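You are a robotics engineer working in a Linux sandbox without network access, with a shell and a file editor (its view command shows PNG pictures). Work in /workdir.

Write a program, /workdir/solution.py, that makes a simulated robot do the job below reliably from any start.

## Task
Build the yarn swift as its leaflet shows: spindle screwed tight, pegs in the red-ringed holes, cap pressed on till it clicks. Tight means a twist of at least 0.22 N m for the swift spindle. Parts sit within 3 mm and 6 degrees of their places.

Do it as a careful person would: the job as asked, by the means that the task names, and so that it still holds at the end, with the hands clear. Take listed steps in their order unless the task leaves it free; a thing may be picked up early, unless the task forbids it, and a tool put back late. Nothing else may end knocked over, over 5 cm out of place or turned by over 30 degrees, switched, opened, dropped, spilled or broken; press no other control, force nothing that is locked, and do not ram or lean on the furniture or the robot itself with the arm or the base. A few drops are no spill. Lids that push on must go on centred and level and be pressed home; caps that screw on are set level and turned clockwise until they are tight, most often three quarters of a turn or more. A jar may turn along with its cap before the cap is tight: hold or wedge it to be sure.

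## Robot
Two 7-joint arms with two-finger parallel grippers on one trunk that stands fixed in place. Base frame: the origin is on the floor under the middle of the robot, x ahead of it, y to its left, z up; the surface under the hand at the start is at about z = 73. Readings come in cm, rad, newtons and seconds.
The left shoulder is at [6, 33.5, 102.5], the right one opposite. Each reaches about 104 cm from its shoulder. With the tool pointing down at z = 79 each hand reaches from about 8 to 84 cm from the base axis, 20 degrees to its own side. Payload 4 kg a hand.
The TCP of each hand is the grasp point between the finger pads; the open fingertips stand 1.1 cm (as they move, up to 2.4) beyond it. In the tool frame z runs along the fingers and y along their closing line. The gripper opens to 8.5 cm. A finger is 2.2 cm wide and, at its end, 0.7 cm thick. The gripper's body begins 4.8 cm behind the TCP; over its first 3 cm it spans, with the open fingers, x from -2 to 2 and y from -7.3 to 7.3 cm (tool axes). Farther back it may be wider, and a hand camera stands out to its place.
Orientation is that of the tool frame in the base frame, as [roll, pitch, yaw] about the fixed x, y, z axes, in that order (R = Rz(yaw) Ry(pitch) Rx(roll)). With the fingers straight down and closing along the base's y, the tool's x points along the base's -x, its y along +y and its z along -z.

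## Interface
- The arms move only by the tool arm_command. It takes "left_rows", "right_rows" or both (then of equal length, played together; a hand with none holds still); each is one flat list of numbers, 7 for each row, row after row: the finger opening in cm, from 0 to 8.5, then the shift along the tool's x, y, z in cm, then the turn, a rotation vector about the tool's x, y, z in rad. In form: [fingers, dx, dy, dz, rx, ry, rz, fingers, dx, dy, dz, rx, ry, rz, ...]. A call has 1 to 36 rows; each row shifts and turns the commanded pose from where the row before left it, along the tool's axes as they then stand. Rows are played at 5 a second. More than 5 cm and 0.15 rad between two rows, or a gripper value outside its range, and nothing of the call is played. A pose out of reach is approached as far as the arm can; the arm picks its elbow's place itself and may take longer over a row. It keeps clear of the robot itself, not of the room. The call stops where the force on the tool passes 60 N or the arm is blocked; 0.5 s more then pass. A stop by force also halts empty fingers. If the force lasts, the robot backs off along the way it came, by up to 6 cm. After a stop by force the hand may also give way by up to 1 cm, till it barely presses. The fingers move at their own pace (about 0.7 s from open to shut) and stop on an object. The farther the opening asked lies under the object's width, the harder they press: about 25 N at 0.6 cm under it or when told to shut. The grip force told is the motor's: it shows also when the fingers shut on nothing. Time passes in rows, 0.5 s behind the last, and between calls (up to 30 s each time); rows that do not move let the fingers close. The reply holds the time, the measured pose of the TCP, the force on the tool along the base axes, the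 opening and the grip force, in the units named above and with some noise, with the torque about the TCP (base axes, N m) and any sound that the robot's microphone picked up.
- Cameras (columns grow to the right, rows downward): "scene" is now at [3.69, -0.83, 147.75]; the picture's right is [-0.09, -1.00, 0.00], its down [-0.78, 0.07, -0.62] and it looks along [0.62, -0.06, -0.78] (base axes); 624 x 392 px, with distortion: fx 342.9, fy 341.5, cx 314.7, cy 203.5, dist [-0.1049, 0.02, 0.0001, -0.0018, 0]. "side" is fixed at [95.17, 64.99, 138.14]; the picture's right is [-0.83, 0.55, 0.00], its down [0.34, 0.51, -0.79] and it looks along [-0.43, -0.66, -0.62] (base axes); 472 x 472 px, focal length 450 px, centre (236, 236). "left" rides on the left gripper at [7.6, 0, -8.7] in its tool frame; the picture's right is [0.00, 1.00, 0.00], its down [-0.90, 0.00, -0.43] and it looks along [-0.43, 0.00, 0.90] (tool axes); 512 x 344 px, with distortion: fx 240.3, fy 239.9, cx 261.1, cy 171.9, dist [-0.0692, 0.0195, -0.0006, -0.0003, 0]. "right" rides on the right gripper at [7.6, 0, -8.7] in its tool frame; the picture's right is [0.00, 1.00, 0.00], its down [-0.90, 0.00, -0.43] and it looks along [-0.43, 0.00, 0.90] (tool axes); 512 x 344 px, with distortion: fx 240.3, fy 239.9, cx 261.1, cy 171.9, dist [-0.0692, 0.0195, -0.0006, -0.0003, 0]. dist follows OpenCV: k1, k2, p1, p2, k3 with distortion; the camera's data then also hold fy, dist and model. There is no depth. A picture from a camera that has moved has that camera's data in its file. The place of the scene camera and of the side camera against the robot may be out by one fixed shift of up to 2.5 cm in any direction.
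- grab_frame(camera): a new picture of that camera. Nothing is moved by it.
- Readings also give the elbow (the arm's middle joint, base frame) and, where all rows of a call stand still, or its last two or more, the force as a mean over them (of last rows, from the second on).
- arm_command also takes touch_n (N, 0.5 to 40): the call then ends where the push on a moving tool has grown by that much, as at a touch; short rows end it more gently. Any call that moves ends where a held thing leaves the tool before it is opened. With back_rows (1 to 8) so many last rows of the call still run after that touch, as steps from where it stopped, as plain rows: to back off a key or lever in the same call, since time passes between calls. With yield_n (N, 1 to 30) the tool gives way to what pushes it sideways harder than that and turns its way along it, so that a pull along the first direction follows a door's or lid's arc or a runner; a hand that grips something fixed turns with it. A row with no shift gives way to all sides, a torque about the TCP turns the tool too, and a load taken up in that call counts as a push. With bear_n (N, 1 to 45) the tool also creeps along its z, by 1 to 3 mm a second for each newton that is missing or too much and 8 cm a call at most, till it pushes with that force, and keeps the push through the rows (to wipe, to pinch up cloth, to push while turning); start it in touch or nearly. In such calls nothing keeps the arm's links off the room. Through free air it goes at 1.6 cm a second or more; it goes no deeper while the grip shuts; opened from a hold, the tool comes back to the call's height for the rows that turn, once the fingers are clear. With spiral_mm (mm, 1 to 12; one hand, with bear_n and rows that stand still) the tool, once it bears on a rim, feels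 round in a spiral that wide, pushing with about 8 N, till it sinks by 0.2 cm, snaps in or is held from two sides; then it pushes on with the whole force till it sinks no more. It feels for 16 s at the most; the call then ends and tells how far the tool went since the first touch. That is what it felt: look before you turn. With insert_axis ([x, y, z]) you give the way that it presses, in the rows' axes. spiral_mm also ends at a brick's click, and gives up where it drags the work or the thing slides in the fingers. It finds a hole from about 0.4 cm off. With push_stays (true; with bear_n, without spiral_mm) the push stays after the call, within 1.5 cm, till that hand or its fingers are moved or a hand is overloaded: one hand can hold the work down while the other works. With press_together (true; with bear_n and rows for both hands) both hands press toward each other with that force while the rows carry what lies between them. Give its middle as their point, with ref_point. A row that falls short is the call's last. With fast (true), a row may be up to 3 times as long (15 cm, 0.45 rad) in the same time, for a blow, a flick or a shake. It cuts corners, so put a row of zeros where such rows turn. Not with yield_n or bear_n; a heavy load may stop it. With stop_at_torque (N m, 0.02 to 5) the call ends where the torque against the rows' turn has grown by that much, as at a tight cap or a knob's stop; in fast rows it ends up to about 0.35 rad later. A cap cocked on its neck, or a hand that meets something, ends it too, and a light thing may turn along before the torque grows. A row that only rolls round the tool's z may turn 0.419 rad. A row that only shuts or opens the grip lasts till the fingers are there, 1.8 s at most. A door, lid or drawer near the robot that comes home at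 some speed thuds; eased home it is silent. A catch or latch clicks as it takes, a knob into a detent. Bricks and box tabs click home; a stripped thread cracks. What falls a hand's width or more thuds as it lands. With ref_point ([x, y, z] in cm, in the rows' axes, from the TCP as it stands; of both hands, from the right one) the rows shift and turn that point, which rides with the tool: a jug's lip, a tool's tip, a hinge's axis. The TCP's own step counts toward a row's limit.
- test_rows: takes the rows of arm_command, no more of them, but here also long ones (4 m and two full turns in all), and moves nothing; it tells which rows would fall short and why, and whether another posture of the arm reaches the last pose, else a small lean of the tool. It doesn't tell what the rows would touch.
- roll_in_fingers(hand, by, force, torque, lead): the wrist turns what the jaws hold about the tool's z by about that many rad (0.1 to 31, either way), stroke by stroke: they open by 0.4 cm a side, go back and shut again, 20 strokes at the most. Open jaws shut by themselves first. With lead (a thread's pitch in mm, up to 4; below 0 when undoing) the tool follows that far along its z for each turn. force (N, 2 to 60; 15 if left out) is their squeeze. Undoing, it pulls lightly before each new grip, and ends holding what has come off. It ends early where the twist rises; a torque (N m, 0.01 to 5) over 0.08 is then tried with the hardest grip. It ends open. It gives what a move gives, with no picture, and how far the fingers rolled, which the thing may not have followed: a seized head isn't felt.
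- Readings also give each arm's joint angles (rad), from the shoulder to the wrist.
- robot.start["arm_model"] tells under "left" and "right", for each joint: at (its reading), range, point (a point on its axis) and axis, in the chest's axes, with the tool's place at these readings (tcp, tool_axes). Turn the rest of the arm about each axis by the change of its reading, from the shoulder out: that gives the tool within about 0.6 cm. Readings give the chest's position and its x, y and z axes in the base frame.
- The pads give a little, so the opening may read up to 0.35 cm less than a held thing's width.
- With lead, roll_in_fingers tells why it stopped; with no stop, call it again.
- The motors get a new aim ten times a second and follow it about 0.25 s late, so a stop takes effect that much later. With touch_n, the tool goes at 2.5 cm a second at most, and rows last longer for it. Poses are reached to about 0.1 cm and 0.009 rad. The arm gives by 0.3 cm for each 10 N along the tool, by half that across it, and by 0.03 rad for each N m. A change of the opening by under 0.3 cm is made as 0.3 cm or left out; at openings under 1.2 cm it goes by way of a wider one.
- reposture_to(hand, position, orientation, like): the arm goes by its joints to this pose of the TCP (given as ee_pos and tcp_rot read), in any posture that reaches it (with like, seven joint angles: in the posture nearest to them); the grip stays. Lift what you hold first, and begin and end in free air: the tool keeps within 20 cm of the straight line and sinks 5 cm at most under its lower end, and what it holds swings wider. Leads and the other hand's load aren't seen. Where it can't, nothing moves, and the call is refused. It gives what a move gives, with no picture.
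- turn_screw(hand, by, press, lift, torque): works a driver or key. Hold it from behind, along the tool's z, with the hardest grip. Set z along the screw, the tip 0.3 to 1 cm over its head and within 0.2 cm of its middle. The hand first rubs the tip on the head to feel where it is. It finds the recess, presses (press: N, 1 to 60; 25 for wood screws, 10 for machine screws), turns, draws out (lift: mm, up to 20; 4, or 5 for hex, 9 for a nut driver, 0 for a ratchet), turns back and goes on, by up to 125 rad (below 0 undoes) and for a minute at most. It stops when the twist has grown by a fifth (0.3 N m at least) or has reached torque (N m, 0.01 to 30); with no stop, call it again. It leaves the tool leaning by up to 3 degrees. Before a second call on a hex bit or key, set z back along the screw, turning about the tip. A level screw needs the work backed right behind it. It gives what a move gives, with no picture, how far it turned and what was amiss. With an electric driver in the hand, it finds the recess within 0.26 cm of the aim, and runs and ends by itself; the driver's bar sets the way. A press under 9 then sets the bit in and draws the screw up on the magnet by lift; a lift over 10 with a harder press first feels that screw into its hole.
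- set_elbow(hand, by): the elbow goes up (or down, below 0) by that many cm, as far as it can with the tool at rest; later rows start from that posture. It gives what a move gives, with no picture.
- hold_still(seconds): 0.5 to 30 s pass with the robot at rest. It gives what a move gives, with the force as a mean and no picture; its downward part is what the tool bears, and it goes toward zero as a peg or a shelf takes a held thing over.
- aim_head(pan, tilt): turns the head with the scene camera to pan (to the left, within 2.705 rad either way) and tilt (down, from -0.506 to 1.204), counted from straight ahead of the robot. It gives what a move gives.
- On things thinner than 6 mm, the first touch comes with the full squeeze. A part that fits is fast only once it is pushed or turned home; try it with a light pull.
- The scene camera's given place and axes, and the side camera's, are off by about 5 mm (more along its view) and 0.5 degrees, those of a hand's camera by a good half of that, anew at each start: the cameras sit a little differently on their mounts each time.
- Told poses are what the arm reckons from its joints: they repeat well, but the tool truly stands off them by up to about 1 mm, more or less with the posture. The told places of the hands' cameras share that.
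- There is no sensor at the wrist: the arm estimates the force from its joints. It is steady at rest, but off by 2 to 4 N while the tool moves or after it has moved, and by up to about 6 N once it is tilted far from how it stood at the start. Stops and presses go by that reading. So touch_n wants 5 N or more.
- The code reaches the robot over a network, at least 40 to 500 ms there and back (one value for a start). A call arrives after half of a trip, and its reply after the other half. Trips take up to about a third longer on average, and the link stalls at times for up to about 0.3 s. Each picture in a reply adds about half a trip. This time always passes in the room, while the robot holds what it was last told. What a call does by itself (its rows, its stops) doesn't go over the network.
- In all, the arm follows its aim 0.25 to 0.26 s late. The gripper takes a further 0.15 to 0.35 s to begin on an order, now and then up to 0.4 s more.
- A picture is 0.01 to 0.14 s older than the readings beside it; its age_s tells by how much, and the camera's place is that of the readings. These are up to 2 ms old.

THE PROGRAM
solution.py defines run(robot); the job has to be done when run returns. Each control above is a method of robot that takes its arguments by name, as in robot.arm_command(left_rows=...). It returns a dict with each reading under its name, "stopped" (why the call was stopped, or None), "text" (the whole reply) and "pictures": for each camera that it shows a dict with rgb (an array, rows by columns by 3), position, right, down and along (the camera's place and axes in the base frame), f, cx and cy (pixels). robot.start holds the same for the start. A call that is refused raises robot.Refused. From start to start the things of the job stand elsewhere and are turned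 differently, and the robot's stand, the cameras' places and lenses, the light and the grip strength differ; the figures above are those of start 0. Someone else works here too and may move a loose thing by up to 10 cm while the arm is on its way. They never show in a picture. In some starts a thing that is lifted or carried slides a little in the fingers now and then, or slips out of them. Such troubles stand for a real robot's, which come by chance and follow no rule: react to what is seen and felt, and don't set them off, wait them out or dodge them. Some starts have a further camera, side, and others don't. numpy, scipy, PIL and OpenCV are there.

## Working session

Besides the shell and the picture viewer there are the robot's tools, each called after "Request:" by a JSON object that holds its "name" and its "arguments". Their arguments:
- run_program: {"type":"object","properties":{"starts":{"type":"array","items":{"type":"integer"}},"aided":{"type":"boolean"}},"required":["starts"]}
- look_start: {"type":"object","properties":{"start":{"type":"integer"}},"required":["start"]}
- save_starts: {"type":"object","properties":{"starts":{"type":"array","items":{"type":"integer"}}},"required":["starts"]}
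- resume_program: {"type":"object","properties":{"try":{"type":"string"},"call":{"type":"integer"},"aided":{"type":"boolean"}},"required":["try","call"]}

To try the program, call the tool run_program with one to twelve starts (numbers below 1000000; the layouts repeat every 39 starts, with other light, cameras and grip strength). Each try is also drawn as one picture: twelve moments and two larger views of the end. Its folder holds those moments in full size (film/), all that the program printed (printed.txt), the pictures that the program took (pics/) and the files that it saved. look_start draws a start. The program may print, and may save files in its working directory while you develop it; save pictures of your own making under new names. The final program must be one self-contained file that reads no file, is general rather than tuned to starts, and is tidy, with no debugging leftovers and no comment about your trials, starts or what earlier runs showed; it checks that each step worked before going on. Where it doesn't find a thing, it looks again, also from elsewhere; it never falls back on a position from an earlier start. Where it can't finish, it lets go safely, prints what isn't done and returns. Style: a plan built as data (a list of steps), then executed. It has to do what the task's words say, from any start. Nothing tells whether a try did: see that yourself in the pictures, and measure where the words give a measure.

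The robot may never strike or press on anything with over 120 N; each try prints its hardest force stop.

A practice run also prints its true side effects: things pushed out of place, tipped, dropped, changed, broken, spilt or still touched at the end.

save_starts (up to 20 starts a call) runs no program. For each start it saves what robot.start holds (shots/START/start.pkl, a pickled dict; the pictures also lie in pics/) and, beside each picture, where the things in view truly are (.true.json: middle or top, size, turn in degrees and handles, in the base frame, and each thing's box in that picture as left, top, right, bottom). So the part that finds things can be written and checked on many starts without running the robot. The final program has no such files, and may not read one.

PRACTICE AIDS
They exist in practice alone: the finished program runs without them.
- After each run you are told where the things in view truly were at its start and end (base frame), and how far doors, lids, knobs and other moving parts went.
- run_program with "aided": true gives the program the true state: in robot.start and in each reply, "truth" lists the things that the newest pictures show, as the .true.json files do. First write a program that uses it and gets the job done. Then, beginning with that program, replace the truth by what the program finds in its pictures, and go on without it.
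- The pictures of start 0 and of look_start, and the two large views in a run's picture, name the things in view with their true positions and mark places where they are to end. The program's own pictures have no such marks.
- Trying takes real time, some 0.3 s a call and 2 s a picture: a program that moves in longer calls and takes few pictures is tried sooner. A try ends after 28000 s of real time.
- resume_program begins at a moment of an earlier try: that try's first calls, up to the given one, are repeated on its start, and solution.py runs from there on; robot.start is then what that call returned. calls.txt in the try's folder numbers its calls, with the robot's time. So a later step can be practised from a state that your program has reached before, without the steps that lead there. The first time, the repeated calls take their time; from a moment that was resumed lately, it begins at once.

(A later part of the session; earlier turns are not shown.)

```bash
cd /workdir; ls runs/003_start0 runs/003_start0/*; head -c 5000 runs/003_start0/printed.txt; cat runs/003_start0/calls.txt | cut -c1-200 | head
cat > dev/mont.py <<'E'
import sys, cv2, numpy as np, os
def mont(files, out, cols=3, scale=1.0):
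    ims=[]
    for f in files:
        im=cv2.imread(f) if isinstance(f,str) else f
        im=cv2.resize(im,None,fx=scale,fy=scale,interpolation=cv2.INTER_CUBIC if scale>1 else cv2.INTER_AREA)
        if isinstance(f,str): cv2.putText(im,os.path.basename(f)[:-4],(4,14),0,0.5,(255,0,255),1)
        ims.append(im)
    h=max(i.shape[0] for i in ims); w=max(i.shape[1] for i in ims)
    rows=(len(ims)+cols-1)//cols
    M=np.zeros((rows*h,cols*w,3),np.uint8)
    for k,i in enumerate(ims): M[k//cols*h:k//cols*h+i.shape[0],k%cols*w:k%cols*w+i.shape[1]]=i
    cv2.imwrite(out,M)
if __name__=='__main__':
    mont(sys.argv[4:],sys.argv[1],int(sys.argv[2]),float(sys.argv[3]))
E
```

```text
runs/003_start0/calls.txt
runs/003_start0/film.png
runs/003_start0/printed.txt
runs/003_start0/shots.pkl
runs/003_start0/solution.py

runs/003_start0:
calls.txt
film
film.png
pics
printed.txt
shots.pkl
solution.py

runs/003_start0/film:
00_0s.png
01_0s.png
02_7s.png
03_7s.png
04_14s.png
05_14s.png
06_19s.png
07_19s.png
08_25s.png
09_25s.png
10_30s.png
11_30s.png

runs/003_start0/pics:
000_left.json
000_left.png
000_right.json
000_right.png
000_scene.json
000_scene.png
000_side.json
000_side.png
002_left.json
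002_left.png
004_left.json
004_left.png
007_left.json
007_left.png
010_left.json
010_left.png
013_left.json
013_left.png
015_left.json
015_left.png
018_left.json
018_left.png
020_left.json
020_left.png
022_left.json
022_left.png
024_left.json
024_left.png
027_right.json
027_right.png
029_right.json
029_right.png
032_right.json
032_right.png
dict_keys(['stopped', 'text', 'time', 'left_ee_pos', 'left_tcp_rot', 'left_wrist_force', 'left_moment', 'left_width', 'left_grasp_force', 'left_joint angles', 'left_elbow', 'right_ee_pos', 'right_tcp_rot', 'right_wrist_force', 'right_moment', 'right_width', 'right_grasp_force', 'right_joint angles', 'right_elbow', 'chest position', 'chest axes', 'head pan, tilt', 'truth', 'pictures', 'arm_model'])
['Refused', 'start']
left err [-0.   -0.08  0.04] [0.    0.004 0.004] [] None 2.02 2.0 [0.497, 0.929, -0.307, 0.696, 0.602, 1.152, 2.363]
grab 0.98 ['stopped', 'text', 'taken', 'truth', 'pictures'] None
time: 2.0
left_ee_pos: [74.9, -3.08, 100.11]
left_tcp_rot: [-3.142, 0.52, -3.138]
left_wrist_force: [-2.1, -1.3, -1.7]
left_moment: [0.2, -0.14, -0.02]
left_width: 8.51
left_grasp_force: 0.0
left_joint angles: [0.497, 0.929, -0.307, 0.696, 0.602, 1.152, 2.363]
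left_elbow: [35.8, 17.5, 127.79]
right_ee_pos: [44.0, -31.89, 104.68]
right_tcp_rot: [3.141, 0.002, -3.142]
right_wrist_force: [0.2, 0.4, 0.3]
right_moment: [0.01, -0.01, -0.07]
right_width: 8.51
right_grasp_force: 0.1
right_joint angles: [-0.888, 0.663, -1.599, 1.625, 0.663, 1.545, 2.403]
right_elbow: [21.11, -53.41, 136.0]
left joints allow a turn about the tool's z of: [0.698, -5.934]
chest position: [0.0, -0.0, 102.47]
chest axes: [[1.0, 0.0, 0.0], [0.0, 1.0, 0.0], [0.0, 0.0, 1.0]]
head pan, tilt: [-0.089, 0.901]
taken
left err [ 0.06 -0.07 -0.01] [ 0.003 -0.002 -0.004] [] None 1.93 3.9 [0.319, 0.923, -0.335, 0.801, 0.586, 1.016, 2.477]
grab 0.91  None
left err [-0.12  2.97 -0.06] [-0.001 -0.005 -0.002] [] None 3.26 6.8 [0.599, 1.258, -0.276, 0.04, 0.569, 1.403, 2.548]
grab 1.37  None
left err [0.02 0.09 0.  ] [-0.004 -0.     0.002] [] None 2.9 9.2 [0.187, 0.782, -0.466, 1.073, 0.326, 1.353, 2.538]
left err [-0.03  0.01  0.07] [-0.004  0.002  0.002] [] None 2.22 11.3 [0.38, 1.082, -0.419, 0.782, 0.375, 1.333, 2.461]
grab 0.96  None
left err [ 0.06 -0.19  0.05] [ 0.001 -0.    -0.   ] [] None 2.44 13.7 [0.096, 1.145, -0.426, 0.639, 0.393, 1.41, 2.794]
grab 1.32  None
left err [ 0.06  0.02 -0.03] [ 0.001 -0.    -0.   ] [] None 2.04 15.9 [-0.206, 1.005, -0.454, 0.937, 0.398, 1.272, 2.969]
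grab 0.85  None
left err [-1.61 -0.84  1.75] [ 0.004 -0.004  0.639] [] None 3.12 18.9 [-0.396, 1.428, -1.686, 0.873, 1.539, 1.751, 3.063]
grab 1.52  None
left err [-1.48 -3.8   1.34] [0.312 0.198 1.151] [] None 0.9 19.7 [-0.396, 1.429, -1.684, 0.873, 1.539, 1.751, 3.063]
grab 0.9  None
left err [-0.13  0.02  0.01] [-0.001 -0.001  0.001] [] None 2.02 21.6 [-0.702, 1.127, -1.354, 1.946, 1.571, 1.098, 1.866]
grab 0.97  None
left err [-0.01  0.02  0.  ] [-0.003  0.    -0.001] [] None 1.7 23.1 [-0.368, 1.012, -1.389, 2.169, 1.546, 1.185, 1.332]
grab 0.86  None
right err [0.06 0.01 0.  ] [-0.003  0.002  0.002] [] None 2.07 25.0 [-0.469, 0.672, -0.979, 2.218, 1.435, 0.648, 1.58]
grab 1.38  None
right err [-0.06  0.03  0.02] [-0.002  0.005  0.003] [] None 1.45 26.4 [-0.204, 0.887, -0.935, 1.806, 1.316, 0.833, 1.733]
grab 0.84  None
right err [-0.11 -0.03  0.03] [ 0.011 -0.012 -0.001] [] None 1.53 27.9 [-0.536, 0.874, -1.222, 1.531, 0.838, 1.318, 2.367]
right err [ 0.04 -0.16 -0.01] [-0.009  0.007 -0.006] [] None 1.8 29.5 [-0.501, 0.702, -0.925, 1.977, 1.459, 0.621, 1.758]
grab 1.06  None
right hand would fall short: row 1 (row 1: joint 4, 7 at its end (1 is at the shoulder); short by 6.5 cm and 0.0 rad; no clear posture reaches the last pose from here; it does with the tool turned by [0.0, -0.524, 0.0] rad about the base axes)
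1 2.0 s arm_command
2 2.0 s grab_frame
3 3.9 s arm_command
4 4.0 s grab_frame
5 6.8 s arm_command
6 6.8 s grab_frame
7 9.2 s arm_command
8 11.3 s arm_command
9 11.3 s grab_frame
10 13.7 s arm_command
```

```bash
cd /workdir; P=runs/003_start0/pics; python3 dev/mont.py /tmp/a.png 2 1.9 $P/002_left.png $P/004_left.png $P/007_left.png $P/010_left.png; python3 dev/mont.py /tmp/b.png 2 1.9 $P/013_left.png $P/015_left.png $P/018_left.png $P/022_left.png $P/024_left.png $P/027_right.png;  python3 dev/mont.py /tmp/c.png 2 1.9 $P/029_right.png $P/032_right.png
```

```text
(no output)
```

View /tmp/a.png

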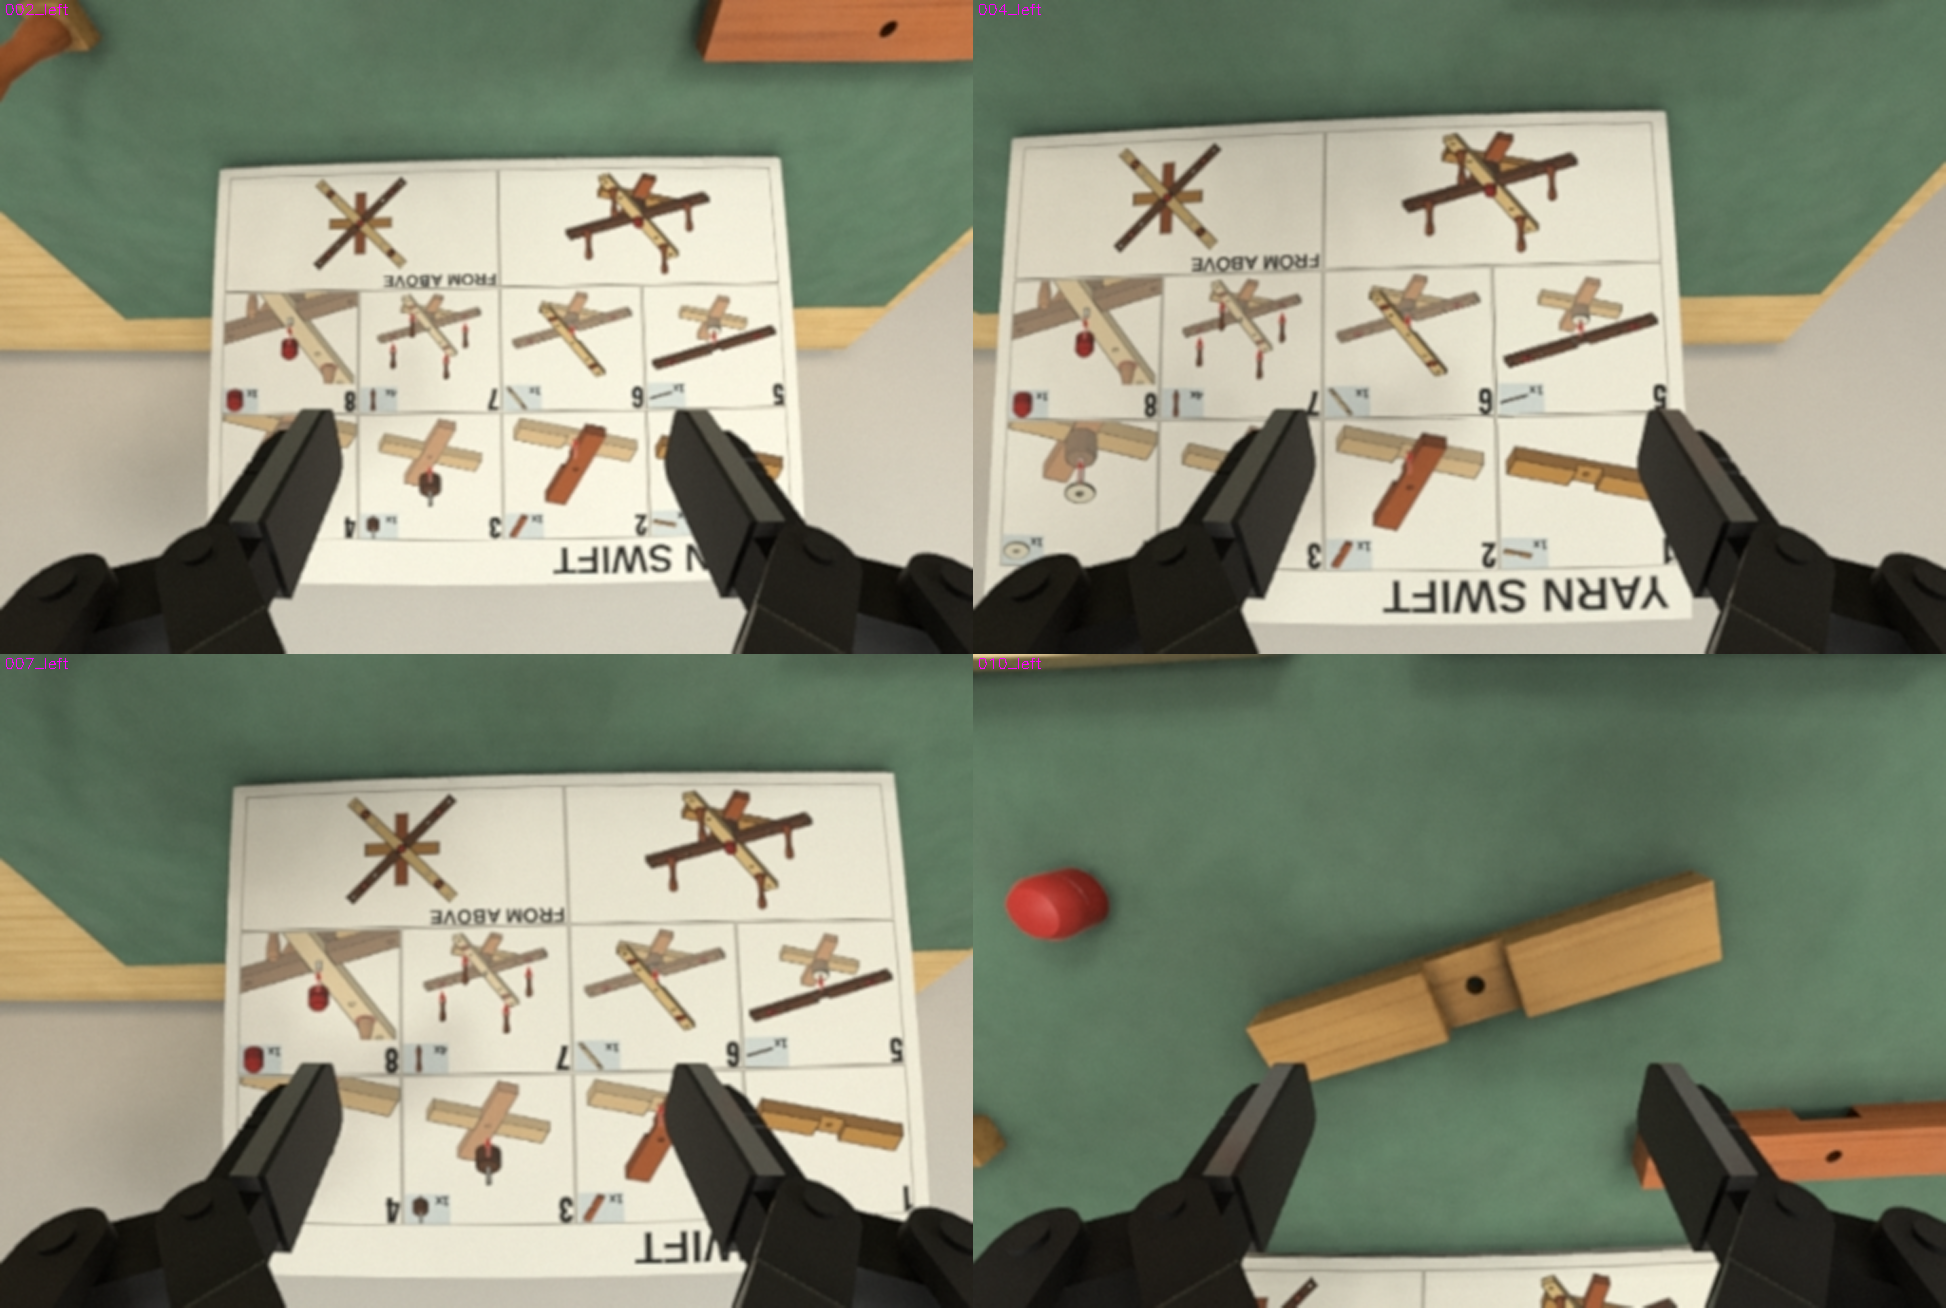

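View /tmp/b.png

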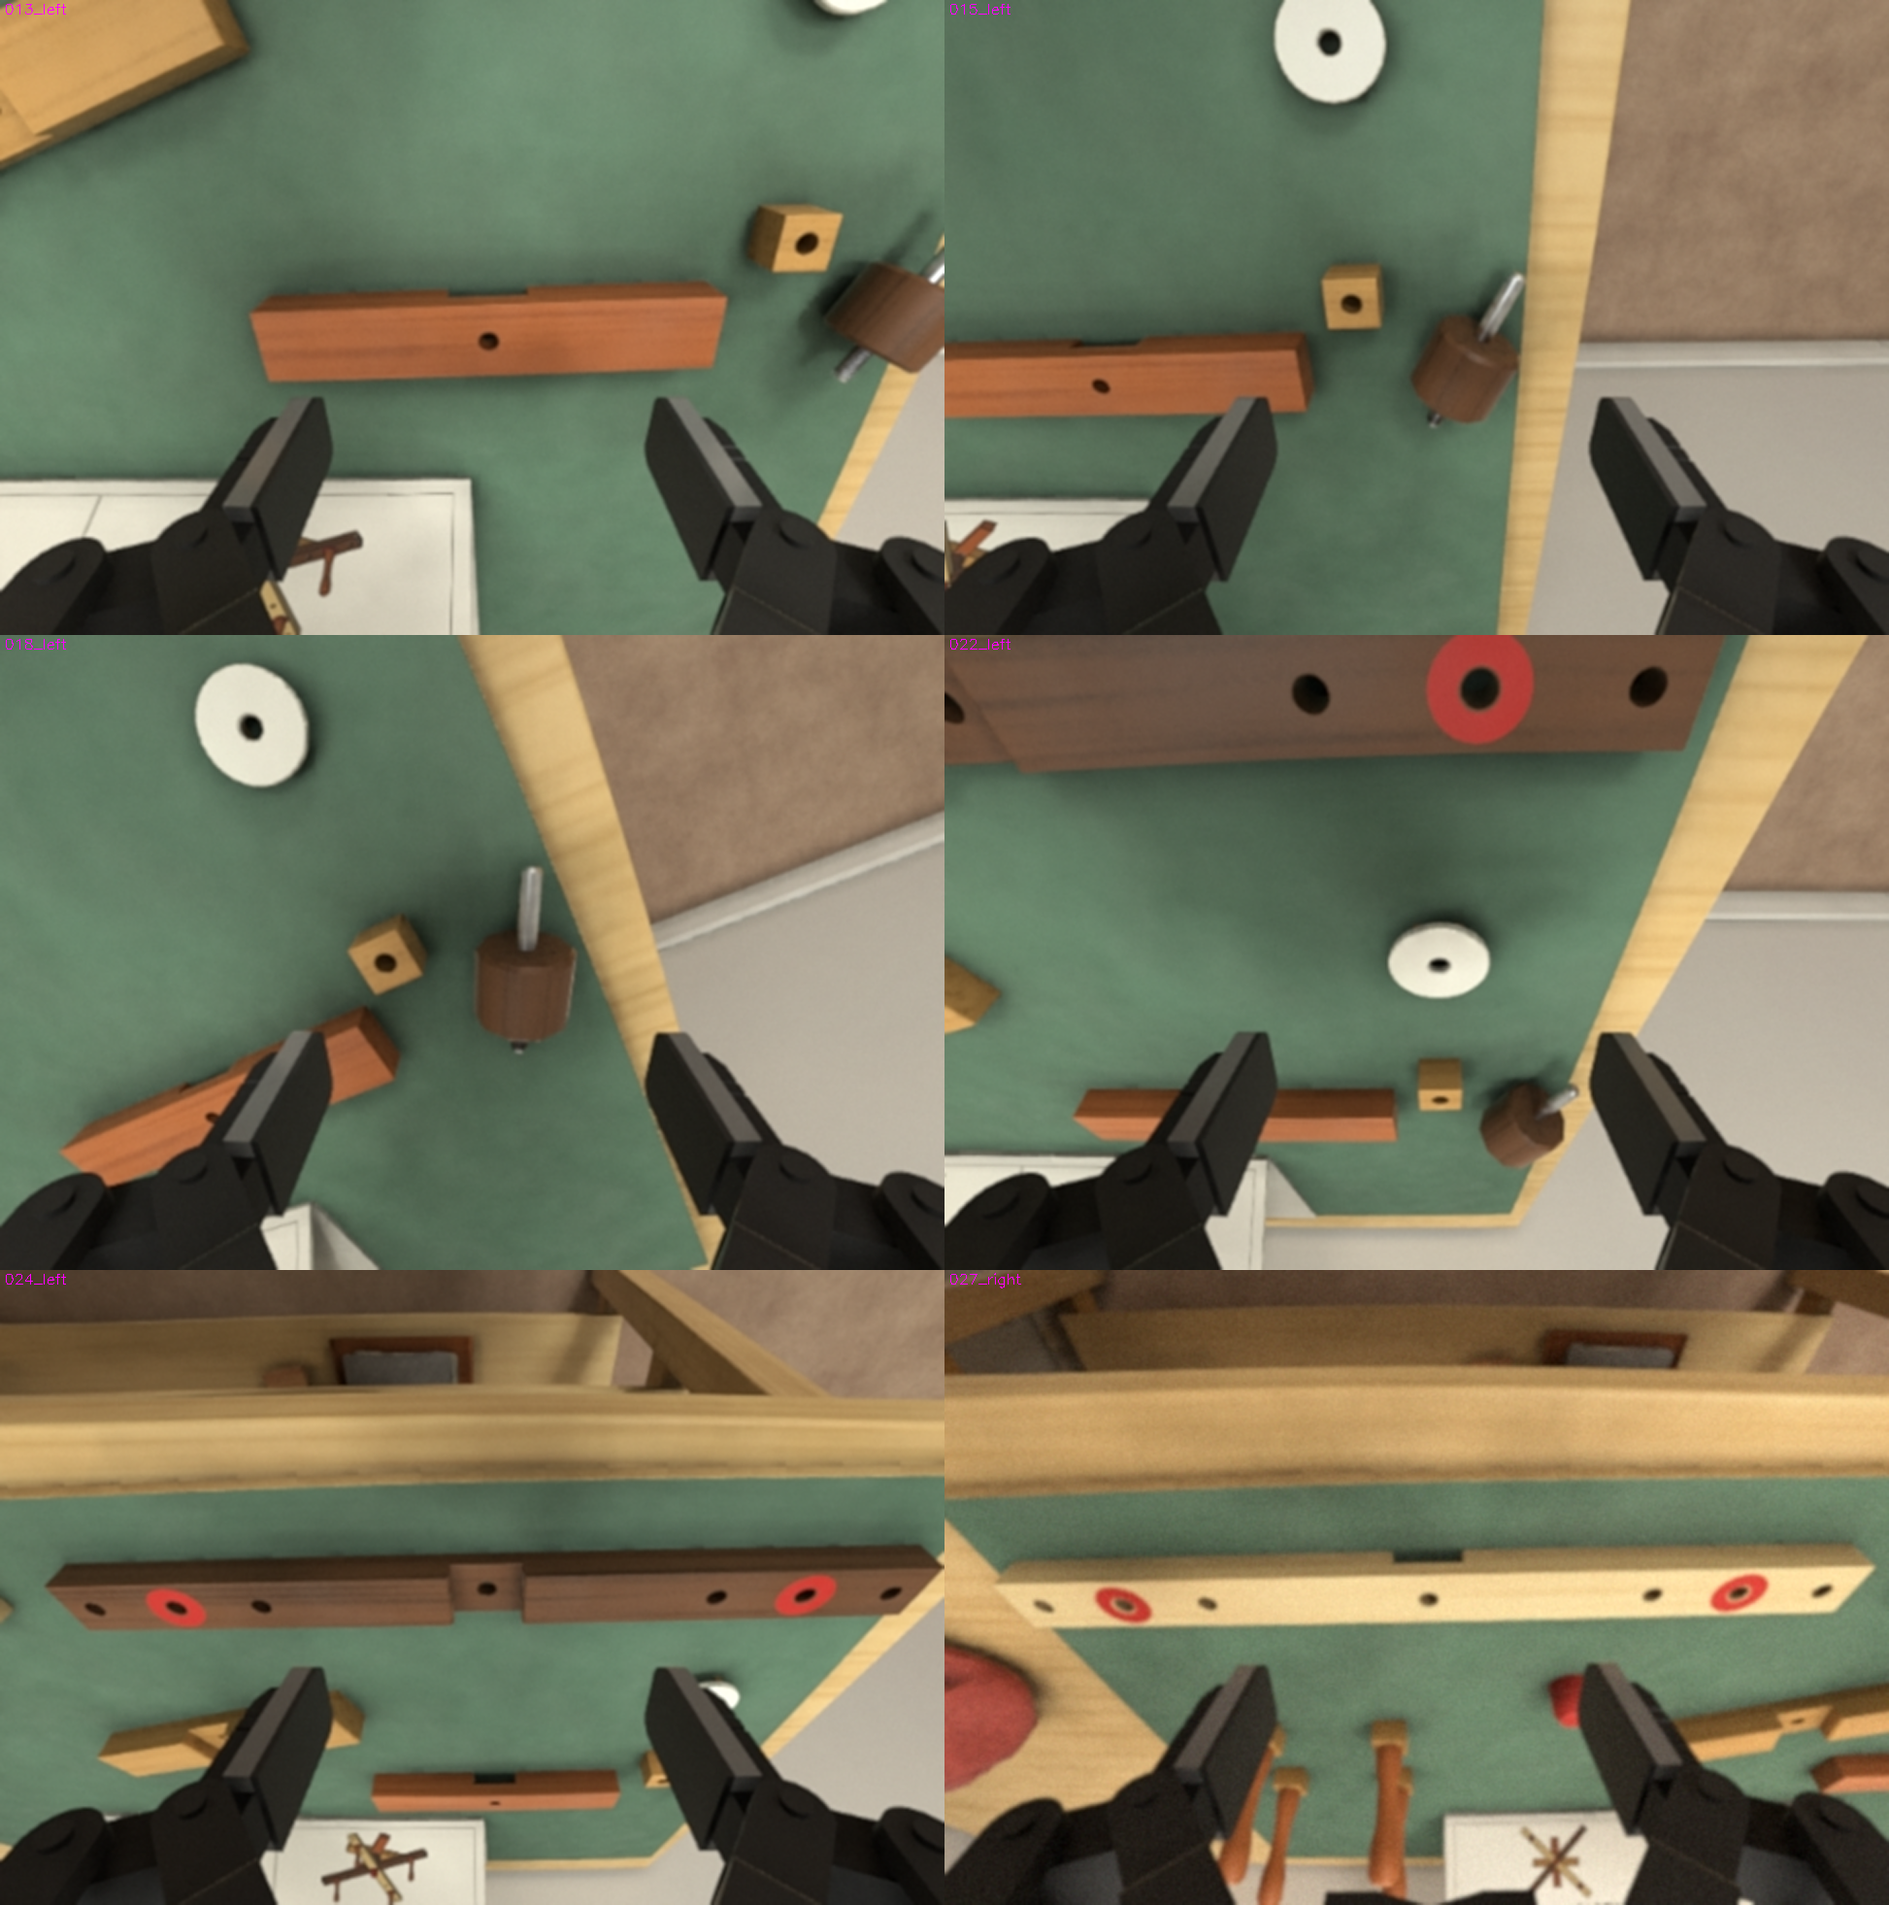

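View /tmp/c.png

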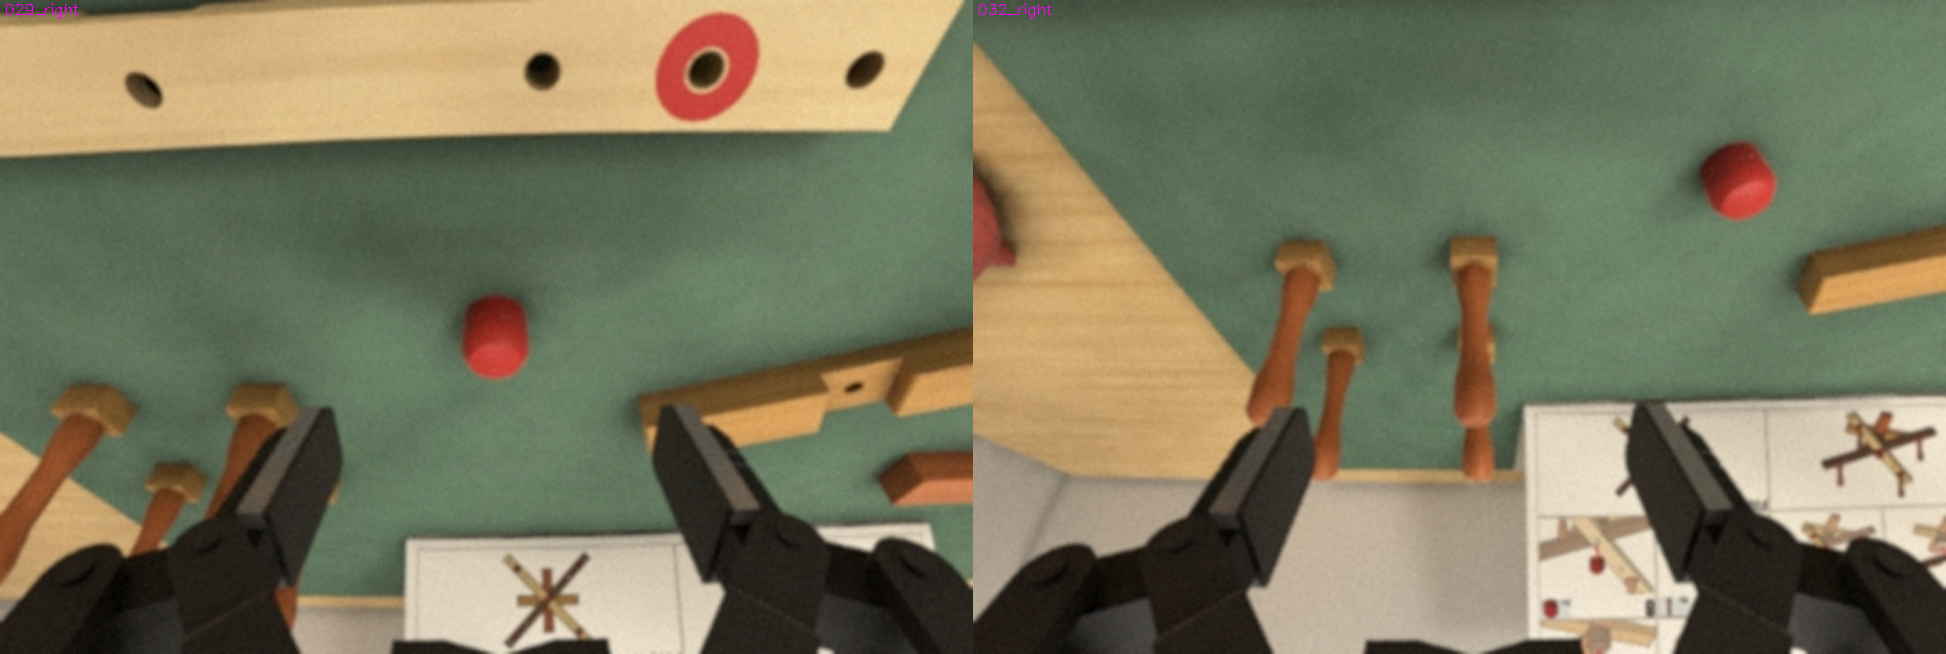

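```bash
cd /workdir; cat > dev/cam.py <<'E'
import numpy as np, cv2, json
class Cam:
    def __init__(s,pic):
        s.rgb=pic['rgb']; s.p=np.array(pic['position'],float)
        A=np.array([pic['right'],pic['down'],pic['along']],float); U,_,V=np.linalg.svd(A); s.R=U@V
        s.K=np.array([[pic['f'],0,pic['cx']],[0,pic.get('fy',pic['f']),pic['cy']],[0,0,1]],float)
        s.d=np.array(pic.get('dist',[0]*5),float)
    def proj(s,P):
        P=np.asarray(P,float); q=(P-s.p)@s.R.T
        x=q[...,0]/q[...,2]; y=q[...,1]/q[...,2]; r=x*x+y*y; k1,k2,p1,p2,k3=s.d
        g=1+k1*r+k2*r*r+k3*r**3
        u=x*g+2*p1*x*y+p2*(r+2*x*x); v=y*g+p1*(r+2*y*y)+2*p2*x*y
        return np.stack([u*s.K[0,0]+s.K[0,2],v*s.K[1,1]+s.K[1,2]],-1)
    def ray(s,px):
        n=cv2.undistortPoints(np.array(px,float).reshape(-1,1,2),s.K,s.d).reshape(-1,2)
        d=np.c_[n,np.ones(len(n))]@s.R
        return d/np.linalg.norm(d,axis=1)[:,None]
    def plane(s,px,z):
        d=s.ray(px); return s.p+d*((z-s.p[2])/d[:,2])[:,None]
    def ortho(s,o,ex,ey,w,h,res):
        a=np.arange(-w/2,w/2,1/res); b=np.arange(-h/2,h/2,1/res)
        P=np.array(o)+a[None,:,None]*np.array(ex)+b[:,None,None]*np.array(ey)
        uv=s.proj(P).astype(np.float32)
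        im=cv2.remap(s.rgb,uv[...,0],uv[...,1],cv2.INTER_CUBIC)[:,:,::-1].copy()
        return im
def grid(im,res,step=1):
    h,w=im.shape[:2]; o=im.copy()
    for k in range(-50,50):
        x=int(round(w/2+k*res*step)); y=int(round(h/2+k*res*step))
        c=(255,0,255) if k==0 else (255,255,0)
        cv2.line(o,(x,0),(x,h),c,1); cv2.line(o,(0,y),(w,y),c,1)
    return cv2.addWeighted(o,0.35,im,0.65,0)
def load(f):
    p=json.load(open(f[:-4]+'.json')); p['rgb']=cv2.imread(f)[:,:,::-1].copy(); return p
E
cat > /tmp/a.py <<'E'
import sys; sys.path.insert(0,'dev')
from cam import *; from mont import mont
import pickle
S=[Cam(p) for p in pickle.load(open('runs/003_start0/shots.pkl','rb'))]
ims=[]
a=np.radians(152); ex=np.array([np.cos(a),np.sin(a),0]); ey=np.array([np.sin(a),-np.cos(a),0])
for i in (5,6,7):
    ims.append(grid(S[i].ortho([72.6,36.9,75.95],ex,ey,11,7,55),55))
for i in (5,6,4):
    ims.append(grid(S[i].ortho([68.1,31.5,75.9],[0,1,0],[1,0,0],11,7,55),55))
for i in (5,6,8):
    ims.append(grid(S[i].ortho([60.1,31.4,75.1],[0,1,0],[1,0,0],11,7,55),55))
ims.append(grid(S[12].ortho([66.7,-28.5,78.9],[0,0,1],[0,1,0],11,7,55),55))
ims.append(grid(S[11].ortho([61.2,-17,75.2],[0,0,1],[0,1,0],11,7,55),55))
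a=np.radians(-71); ex=np.array([np.cos(a),np.sin(a),0]); ey=np.array([np.sin(a),-np.cos(a),0])
ims.append(grid(S[3].ortho([64.9,0.1,75.9],ex,ey,11,7,55),55))
mont(ims,'/tmp/a.png',3)
a=np.radians(91); ex=np.array([np.cos(a),np.sin(a),0]); ey=np.array([np.sin(a),-np.cos(a),0])
mont([grid(S[9].ortho([50.5,18.1,75.5],ex,ey,42,7,44),44),grid(S[10].ortho([51.6,-25.9,75.5],ex,ey,42,7,44),44),grid(S[4].ortho([74.4,18.9,75.9],ex,ey,42,7,44),44)],'/tmp/b.png',1)
E
python3 /tmp/a.py
```

```text
(no output)
```

View /tmp/a.png

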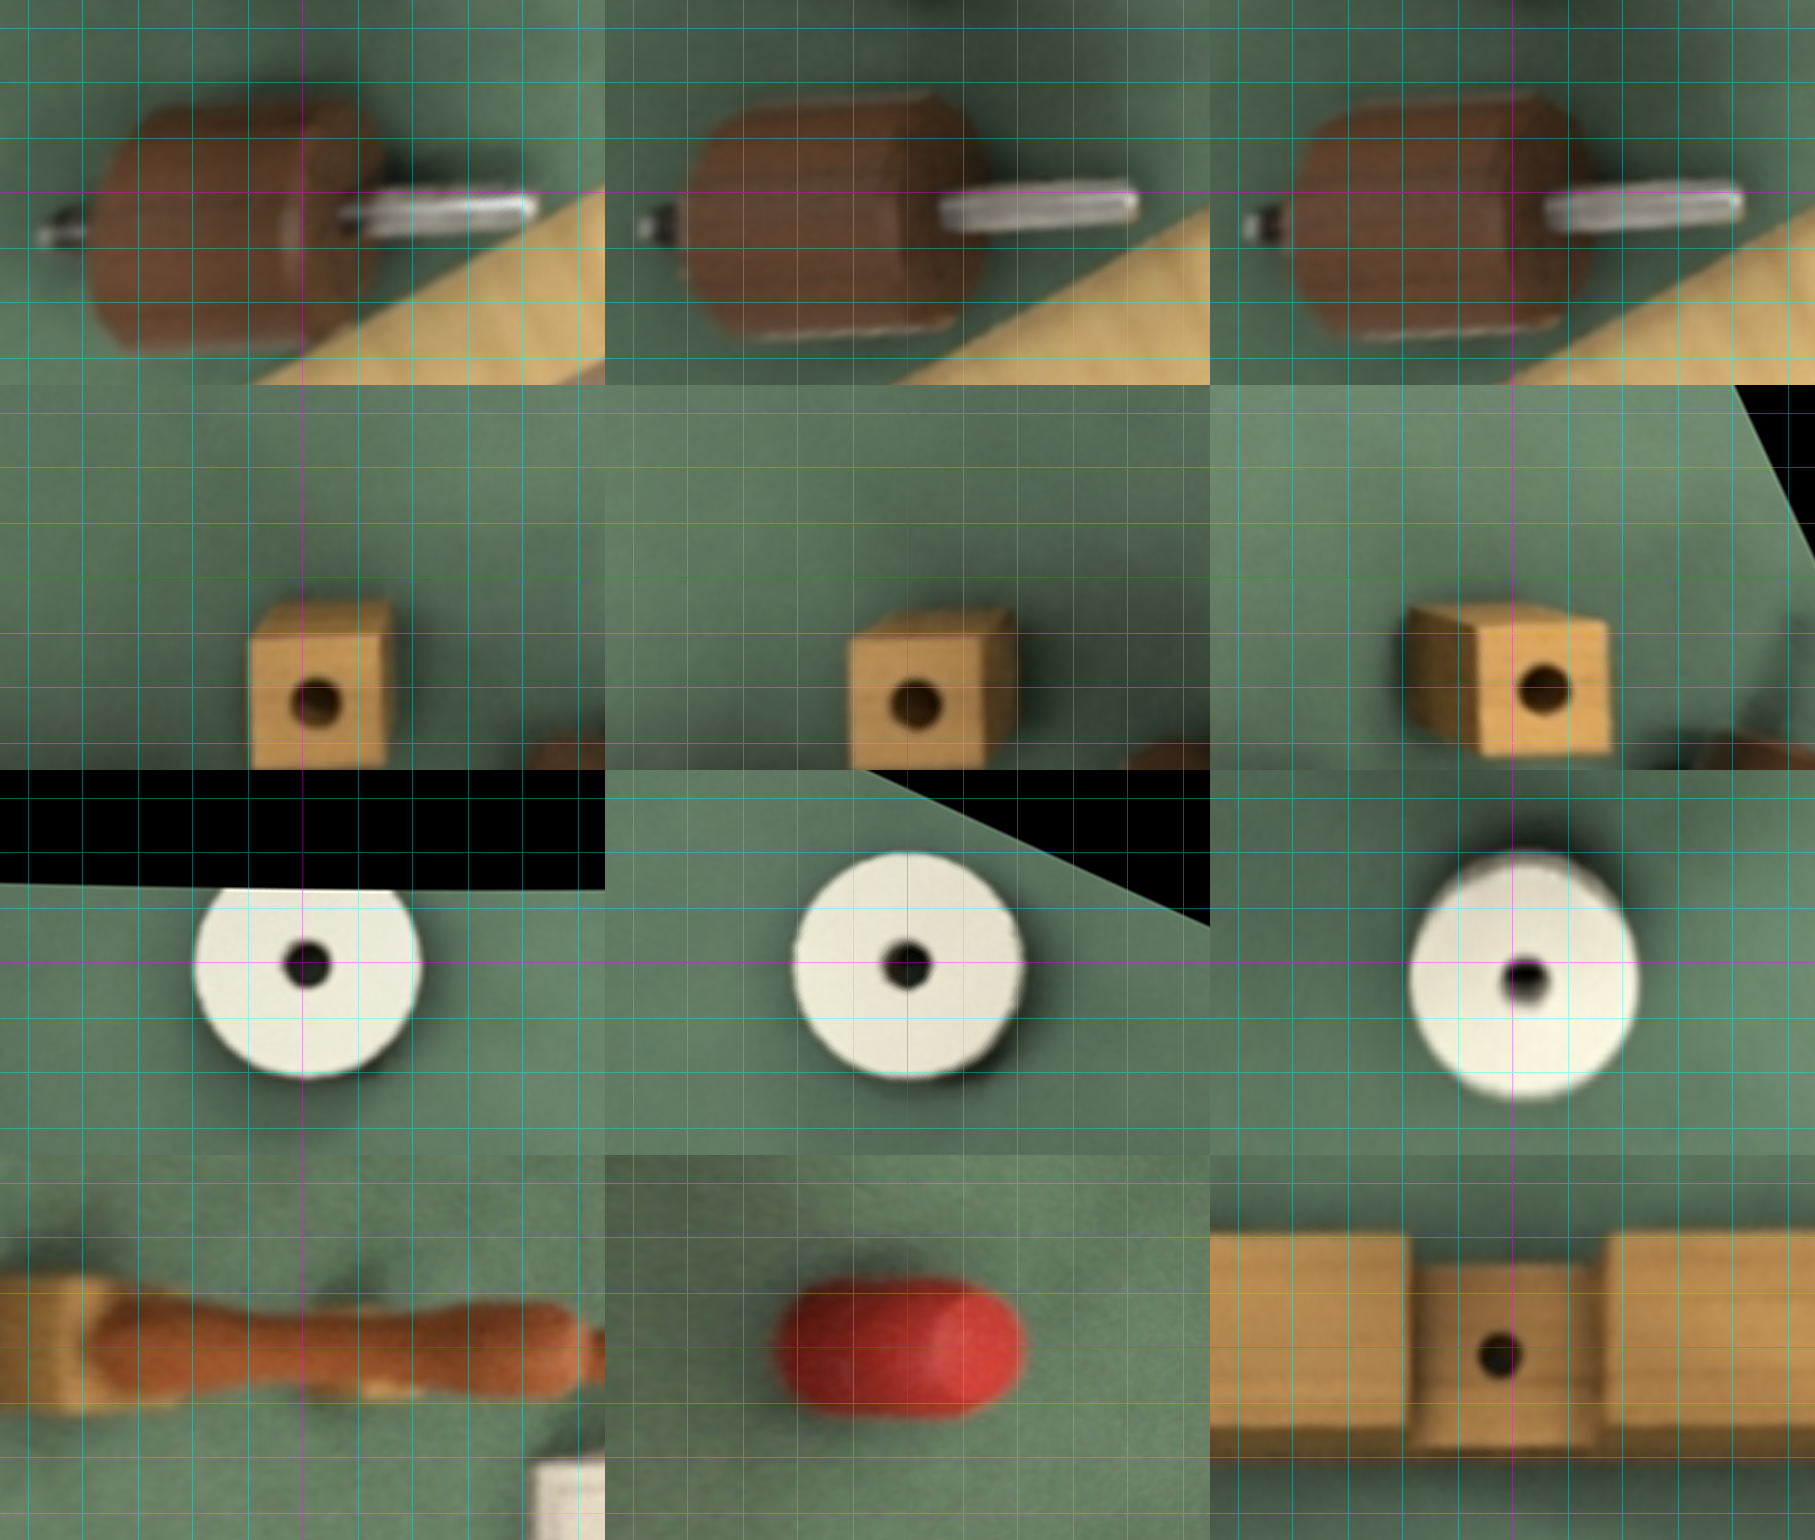

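View /tmp/b.png

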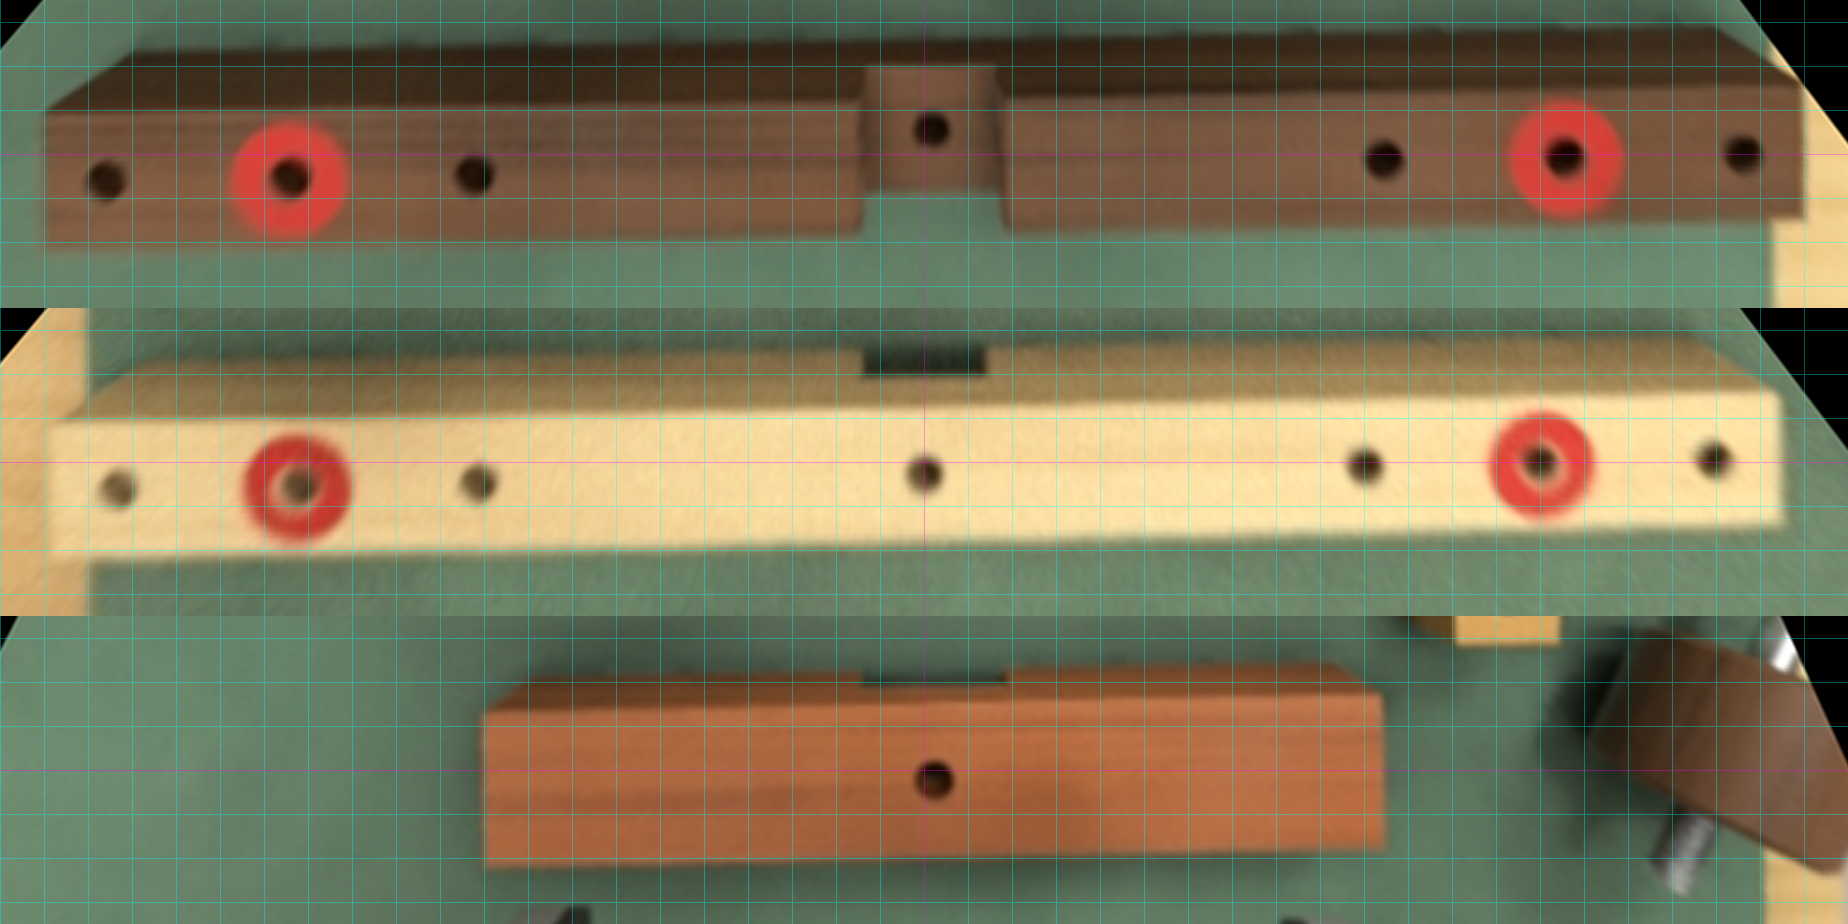

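```bash
cd /workdir; cat > solution.py <<'E'
import numpy as np, time, pickle, cv2
from scipy.spatial.transform import Rotation as Rot
np.set_printoptions(suppress=True,linewidth=200)
def pose(r,h):
    return np.array(r[h+'_ee_pos'],float), Rot.from_euler('xyz',r[h+'_tcp_rot']).as_matrix()
def down(yaw=0,tilt=0):
    return Rot.from_euler('z',yaw,degrees=True).as_matrix()@Rot.from_euler('y',-tilt,degrees=True).as_matrix()@np.diag([-1.,1,-1])
def rows(p0,R0,p1,R1,w,step=4.5):
    rv=Rot.from_matrix(R0.T@R1).as_rotvec()
    n=int(max(1,np.ceil(np.linalg.norm(p1-p0)/step),np.ceil(np.linalg.norm(rv)/0.14)))
    out=[];R=R0
    for i in range(n):
        out+= [w,*(R.T@(p1-p0)/n),*(rv/n)]
        R=R@Rot.from_rotvec(rv/n).as_matrix()
    return [float(x) for x in out]
def run(robot):
    S={'r':robot.start}
    shots=[]
    def rep(tag,h,p,R):
        r=S['r'];p1,R1=pose(r,h)
        print(tag,h,'err',np.round(p1-p,2),np.round(Rot.from_matrix(R1@R.T).as_rotvec(),3),r['stopped'],r['time'],r[h+'_joint angles'],r[h+'_wrist_force'],r[h+'_moment'],r[h+'_width'])
    def go(h,p,R,w=8.5,step=4.5,**k):
        p0,R0=pose(S['r'],h)
        S['r']=robot.arm_command(**{h+'_rows':rows(p0,R0,np.array(p,float),R,w,step)},**k)
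        rep('go',h,p,R)
    def snap(h,tag):
        g=robot.grab_frame(camera=h); p=g['pictures'][h]; p['tag']=tag; p['cam']=h; p['reading']={k:v for k,v in S['r'].items() if k not in('pictures','text')}; shots.append(p)
    def look(h,target,dist,yaw=0,tilt=0):
        R=down(yaw,tilt)
        cam=np.array(target)-dist*(R@np.array([-0.43,0,0.9]))
        p=cam-R@np.array([7.6,0,-8.7])
        go(h,p,R); S['r']=robot.hold_still(seconds=0.5); rep('hold',h,p,R); snap(h,'cal')
    p=np.array([55,10,85.]);R=down(20)
    go('left',p,R)
    for i in range(2): S['r']=robot.hold_still(seconds=0.5); rep('hold','left',p,R)
    for i in range(2): S['r']=robot.arm_command(left_rows=[8.5,0,0,0,0,0,0]); rep('zero','left',p,R)
    for i in range(3): go('left',p,R)
    for d in ([.05,0,0],[.1,0,0],[.1,.05,0],[0,0,0],[0,0,-.05],[0,0,-2],[0,0,-4]): go('left',p+d,R)
    for w in (8.5,6,4.2,3,1.8,0):
        go('left',[57,10,85],R,w); S['r']=robot.hold_still(seconds=0.5); snap('left','w')
    go('left',[57,10,78],R,0)
    go('left',[57,10,75.5],R,0,0.1,touch_n=5); print(S['r']['text'])
    S['r']=robot.hold_still(seconds=0.5); rep('hold','left',np.array([57,10,73.9]),R)
    go('left',[57,10,90],R,8.5)
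    for yaw,dist,tilt in ((20,30,0),(90,25,0),(170,25,0),(170,34,-20),(240,22,0),(90,18,10)):
        look('left',[50.5,18,75],dist,yaw,tilt)
    t=time.time()
    S['r']=robot.reposture_to(hand='left',position=[50,12,92],orientation=list(Rot.from_matrix(down(0)).as_euler('xyz')),like=[0.05,0.7,-0.5,1.4,0.3,1.2,2.5]); rep('repost','left',np.array([50,12,92]),down(0)); print(S['r']['text'],time.time()-t)
    go('right',[50,-25,95],down(-20))
    for yaw,dist,tilt in ((-20,30,0),(-90,25,0),(-170,25,0),(-170,34,-20),(-240,22,0),(-90,18,10)):
        look('right',[51.6,-26,75],dist,yaw,tilt)
    go('right',[50,-25,100],down(0))
    go('right',[50,-22,100],down(0)@Rot.from_euler('x',0,degrees=True).as_matrix())
    Rr=down(0); Rr=Rot.from_euler('x',65,degrees=True).as_matrix()@Rr
    go('right',[55,-15,104],Rr); snap('right','hand')
    go('left',[50,12,92],down(0),3); snap('right','hand')
    go('left',[50,12,92],down(90),8.5); snap('right','hand')
    go('left',[50,12,92],down(90),3); snap('right','hand')
    pickle.dump(shots,open('shots.pkl','wb'))
E
```

```text
(no output)
```

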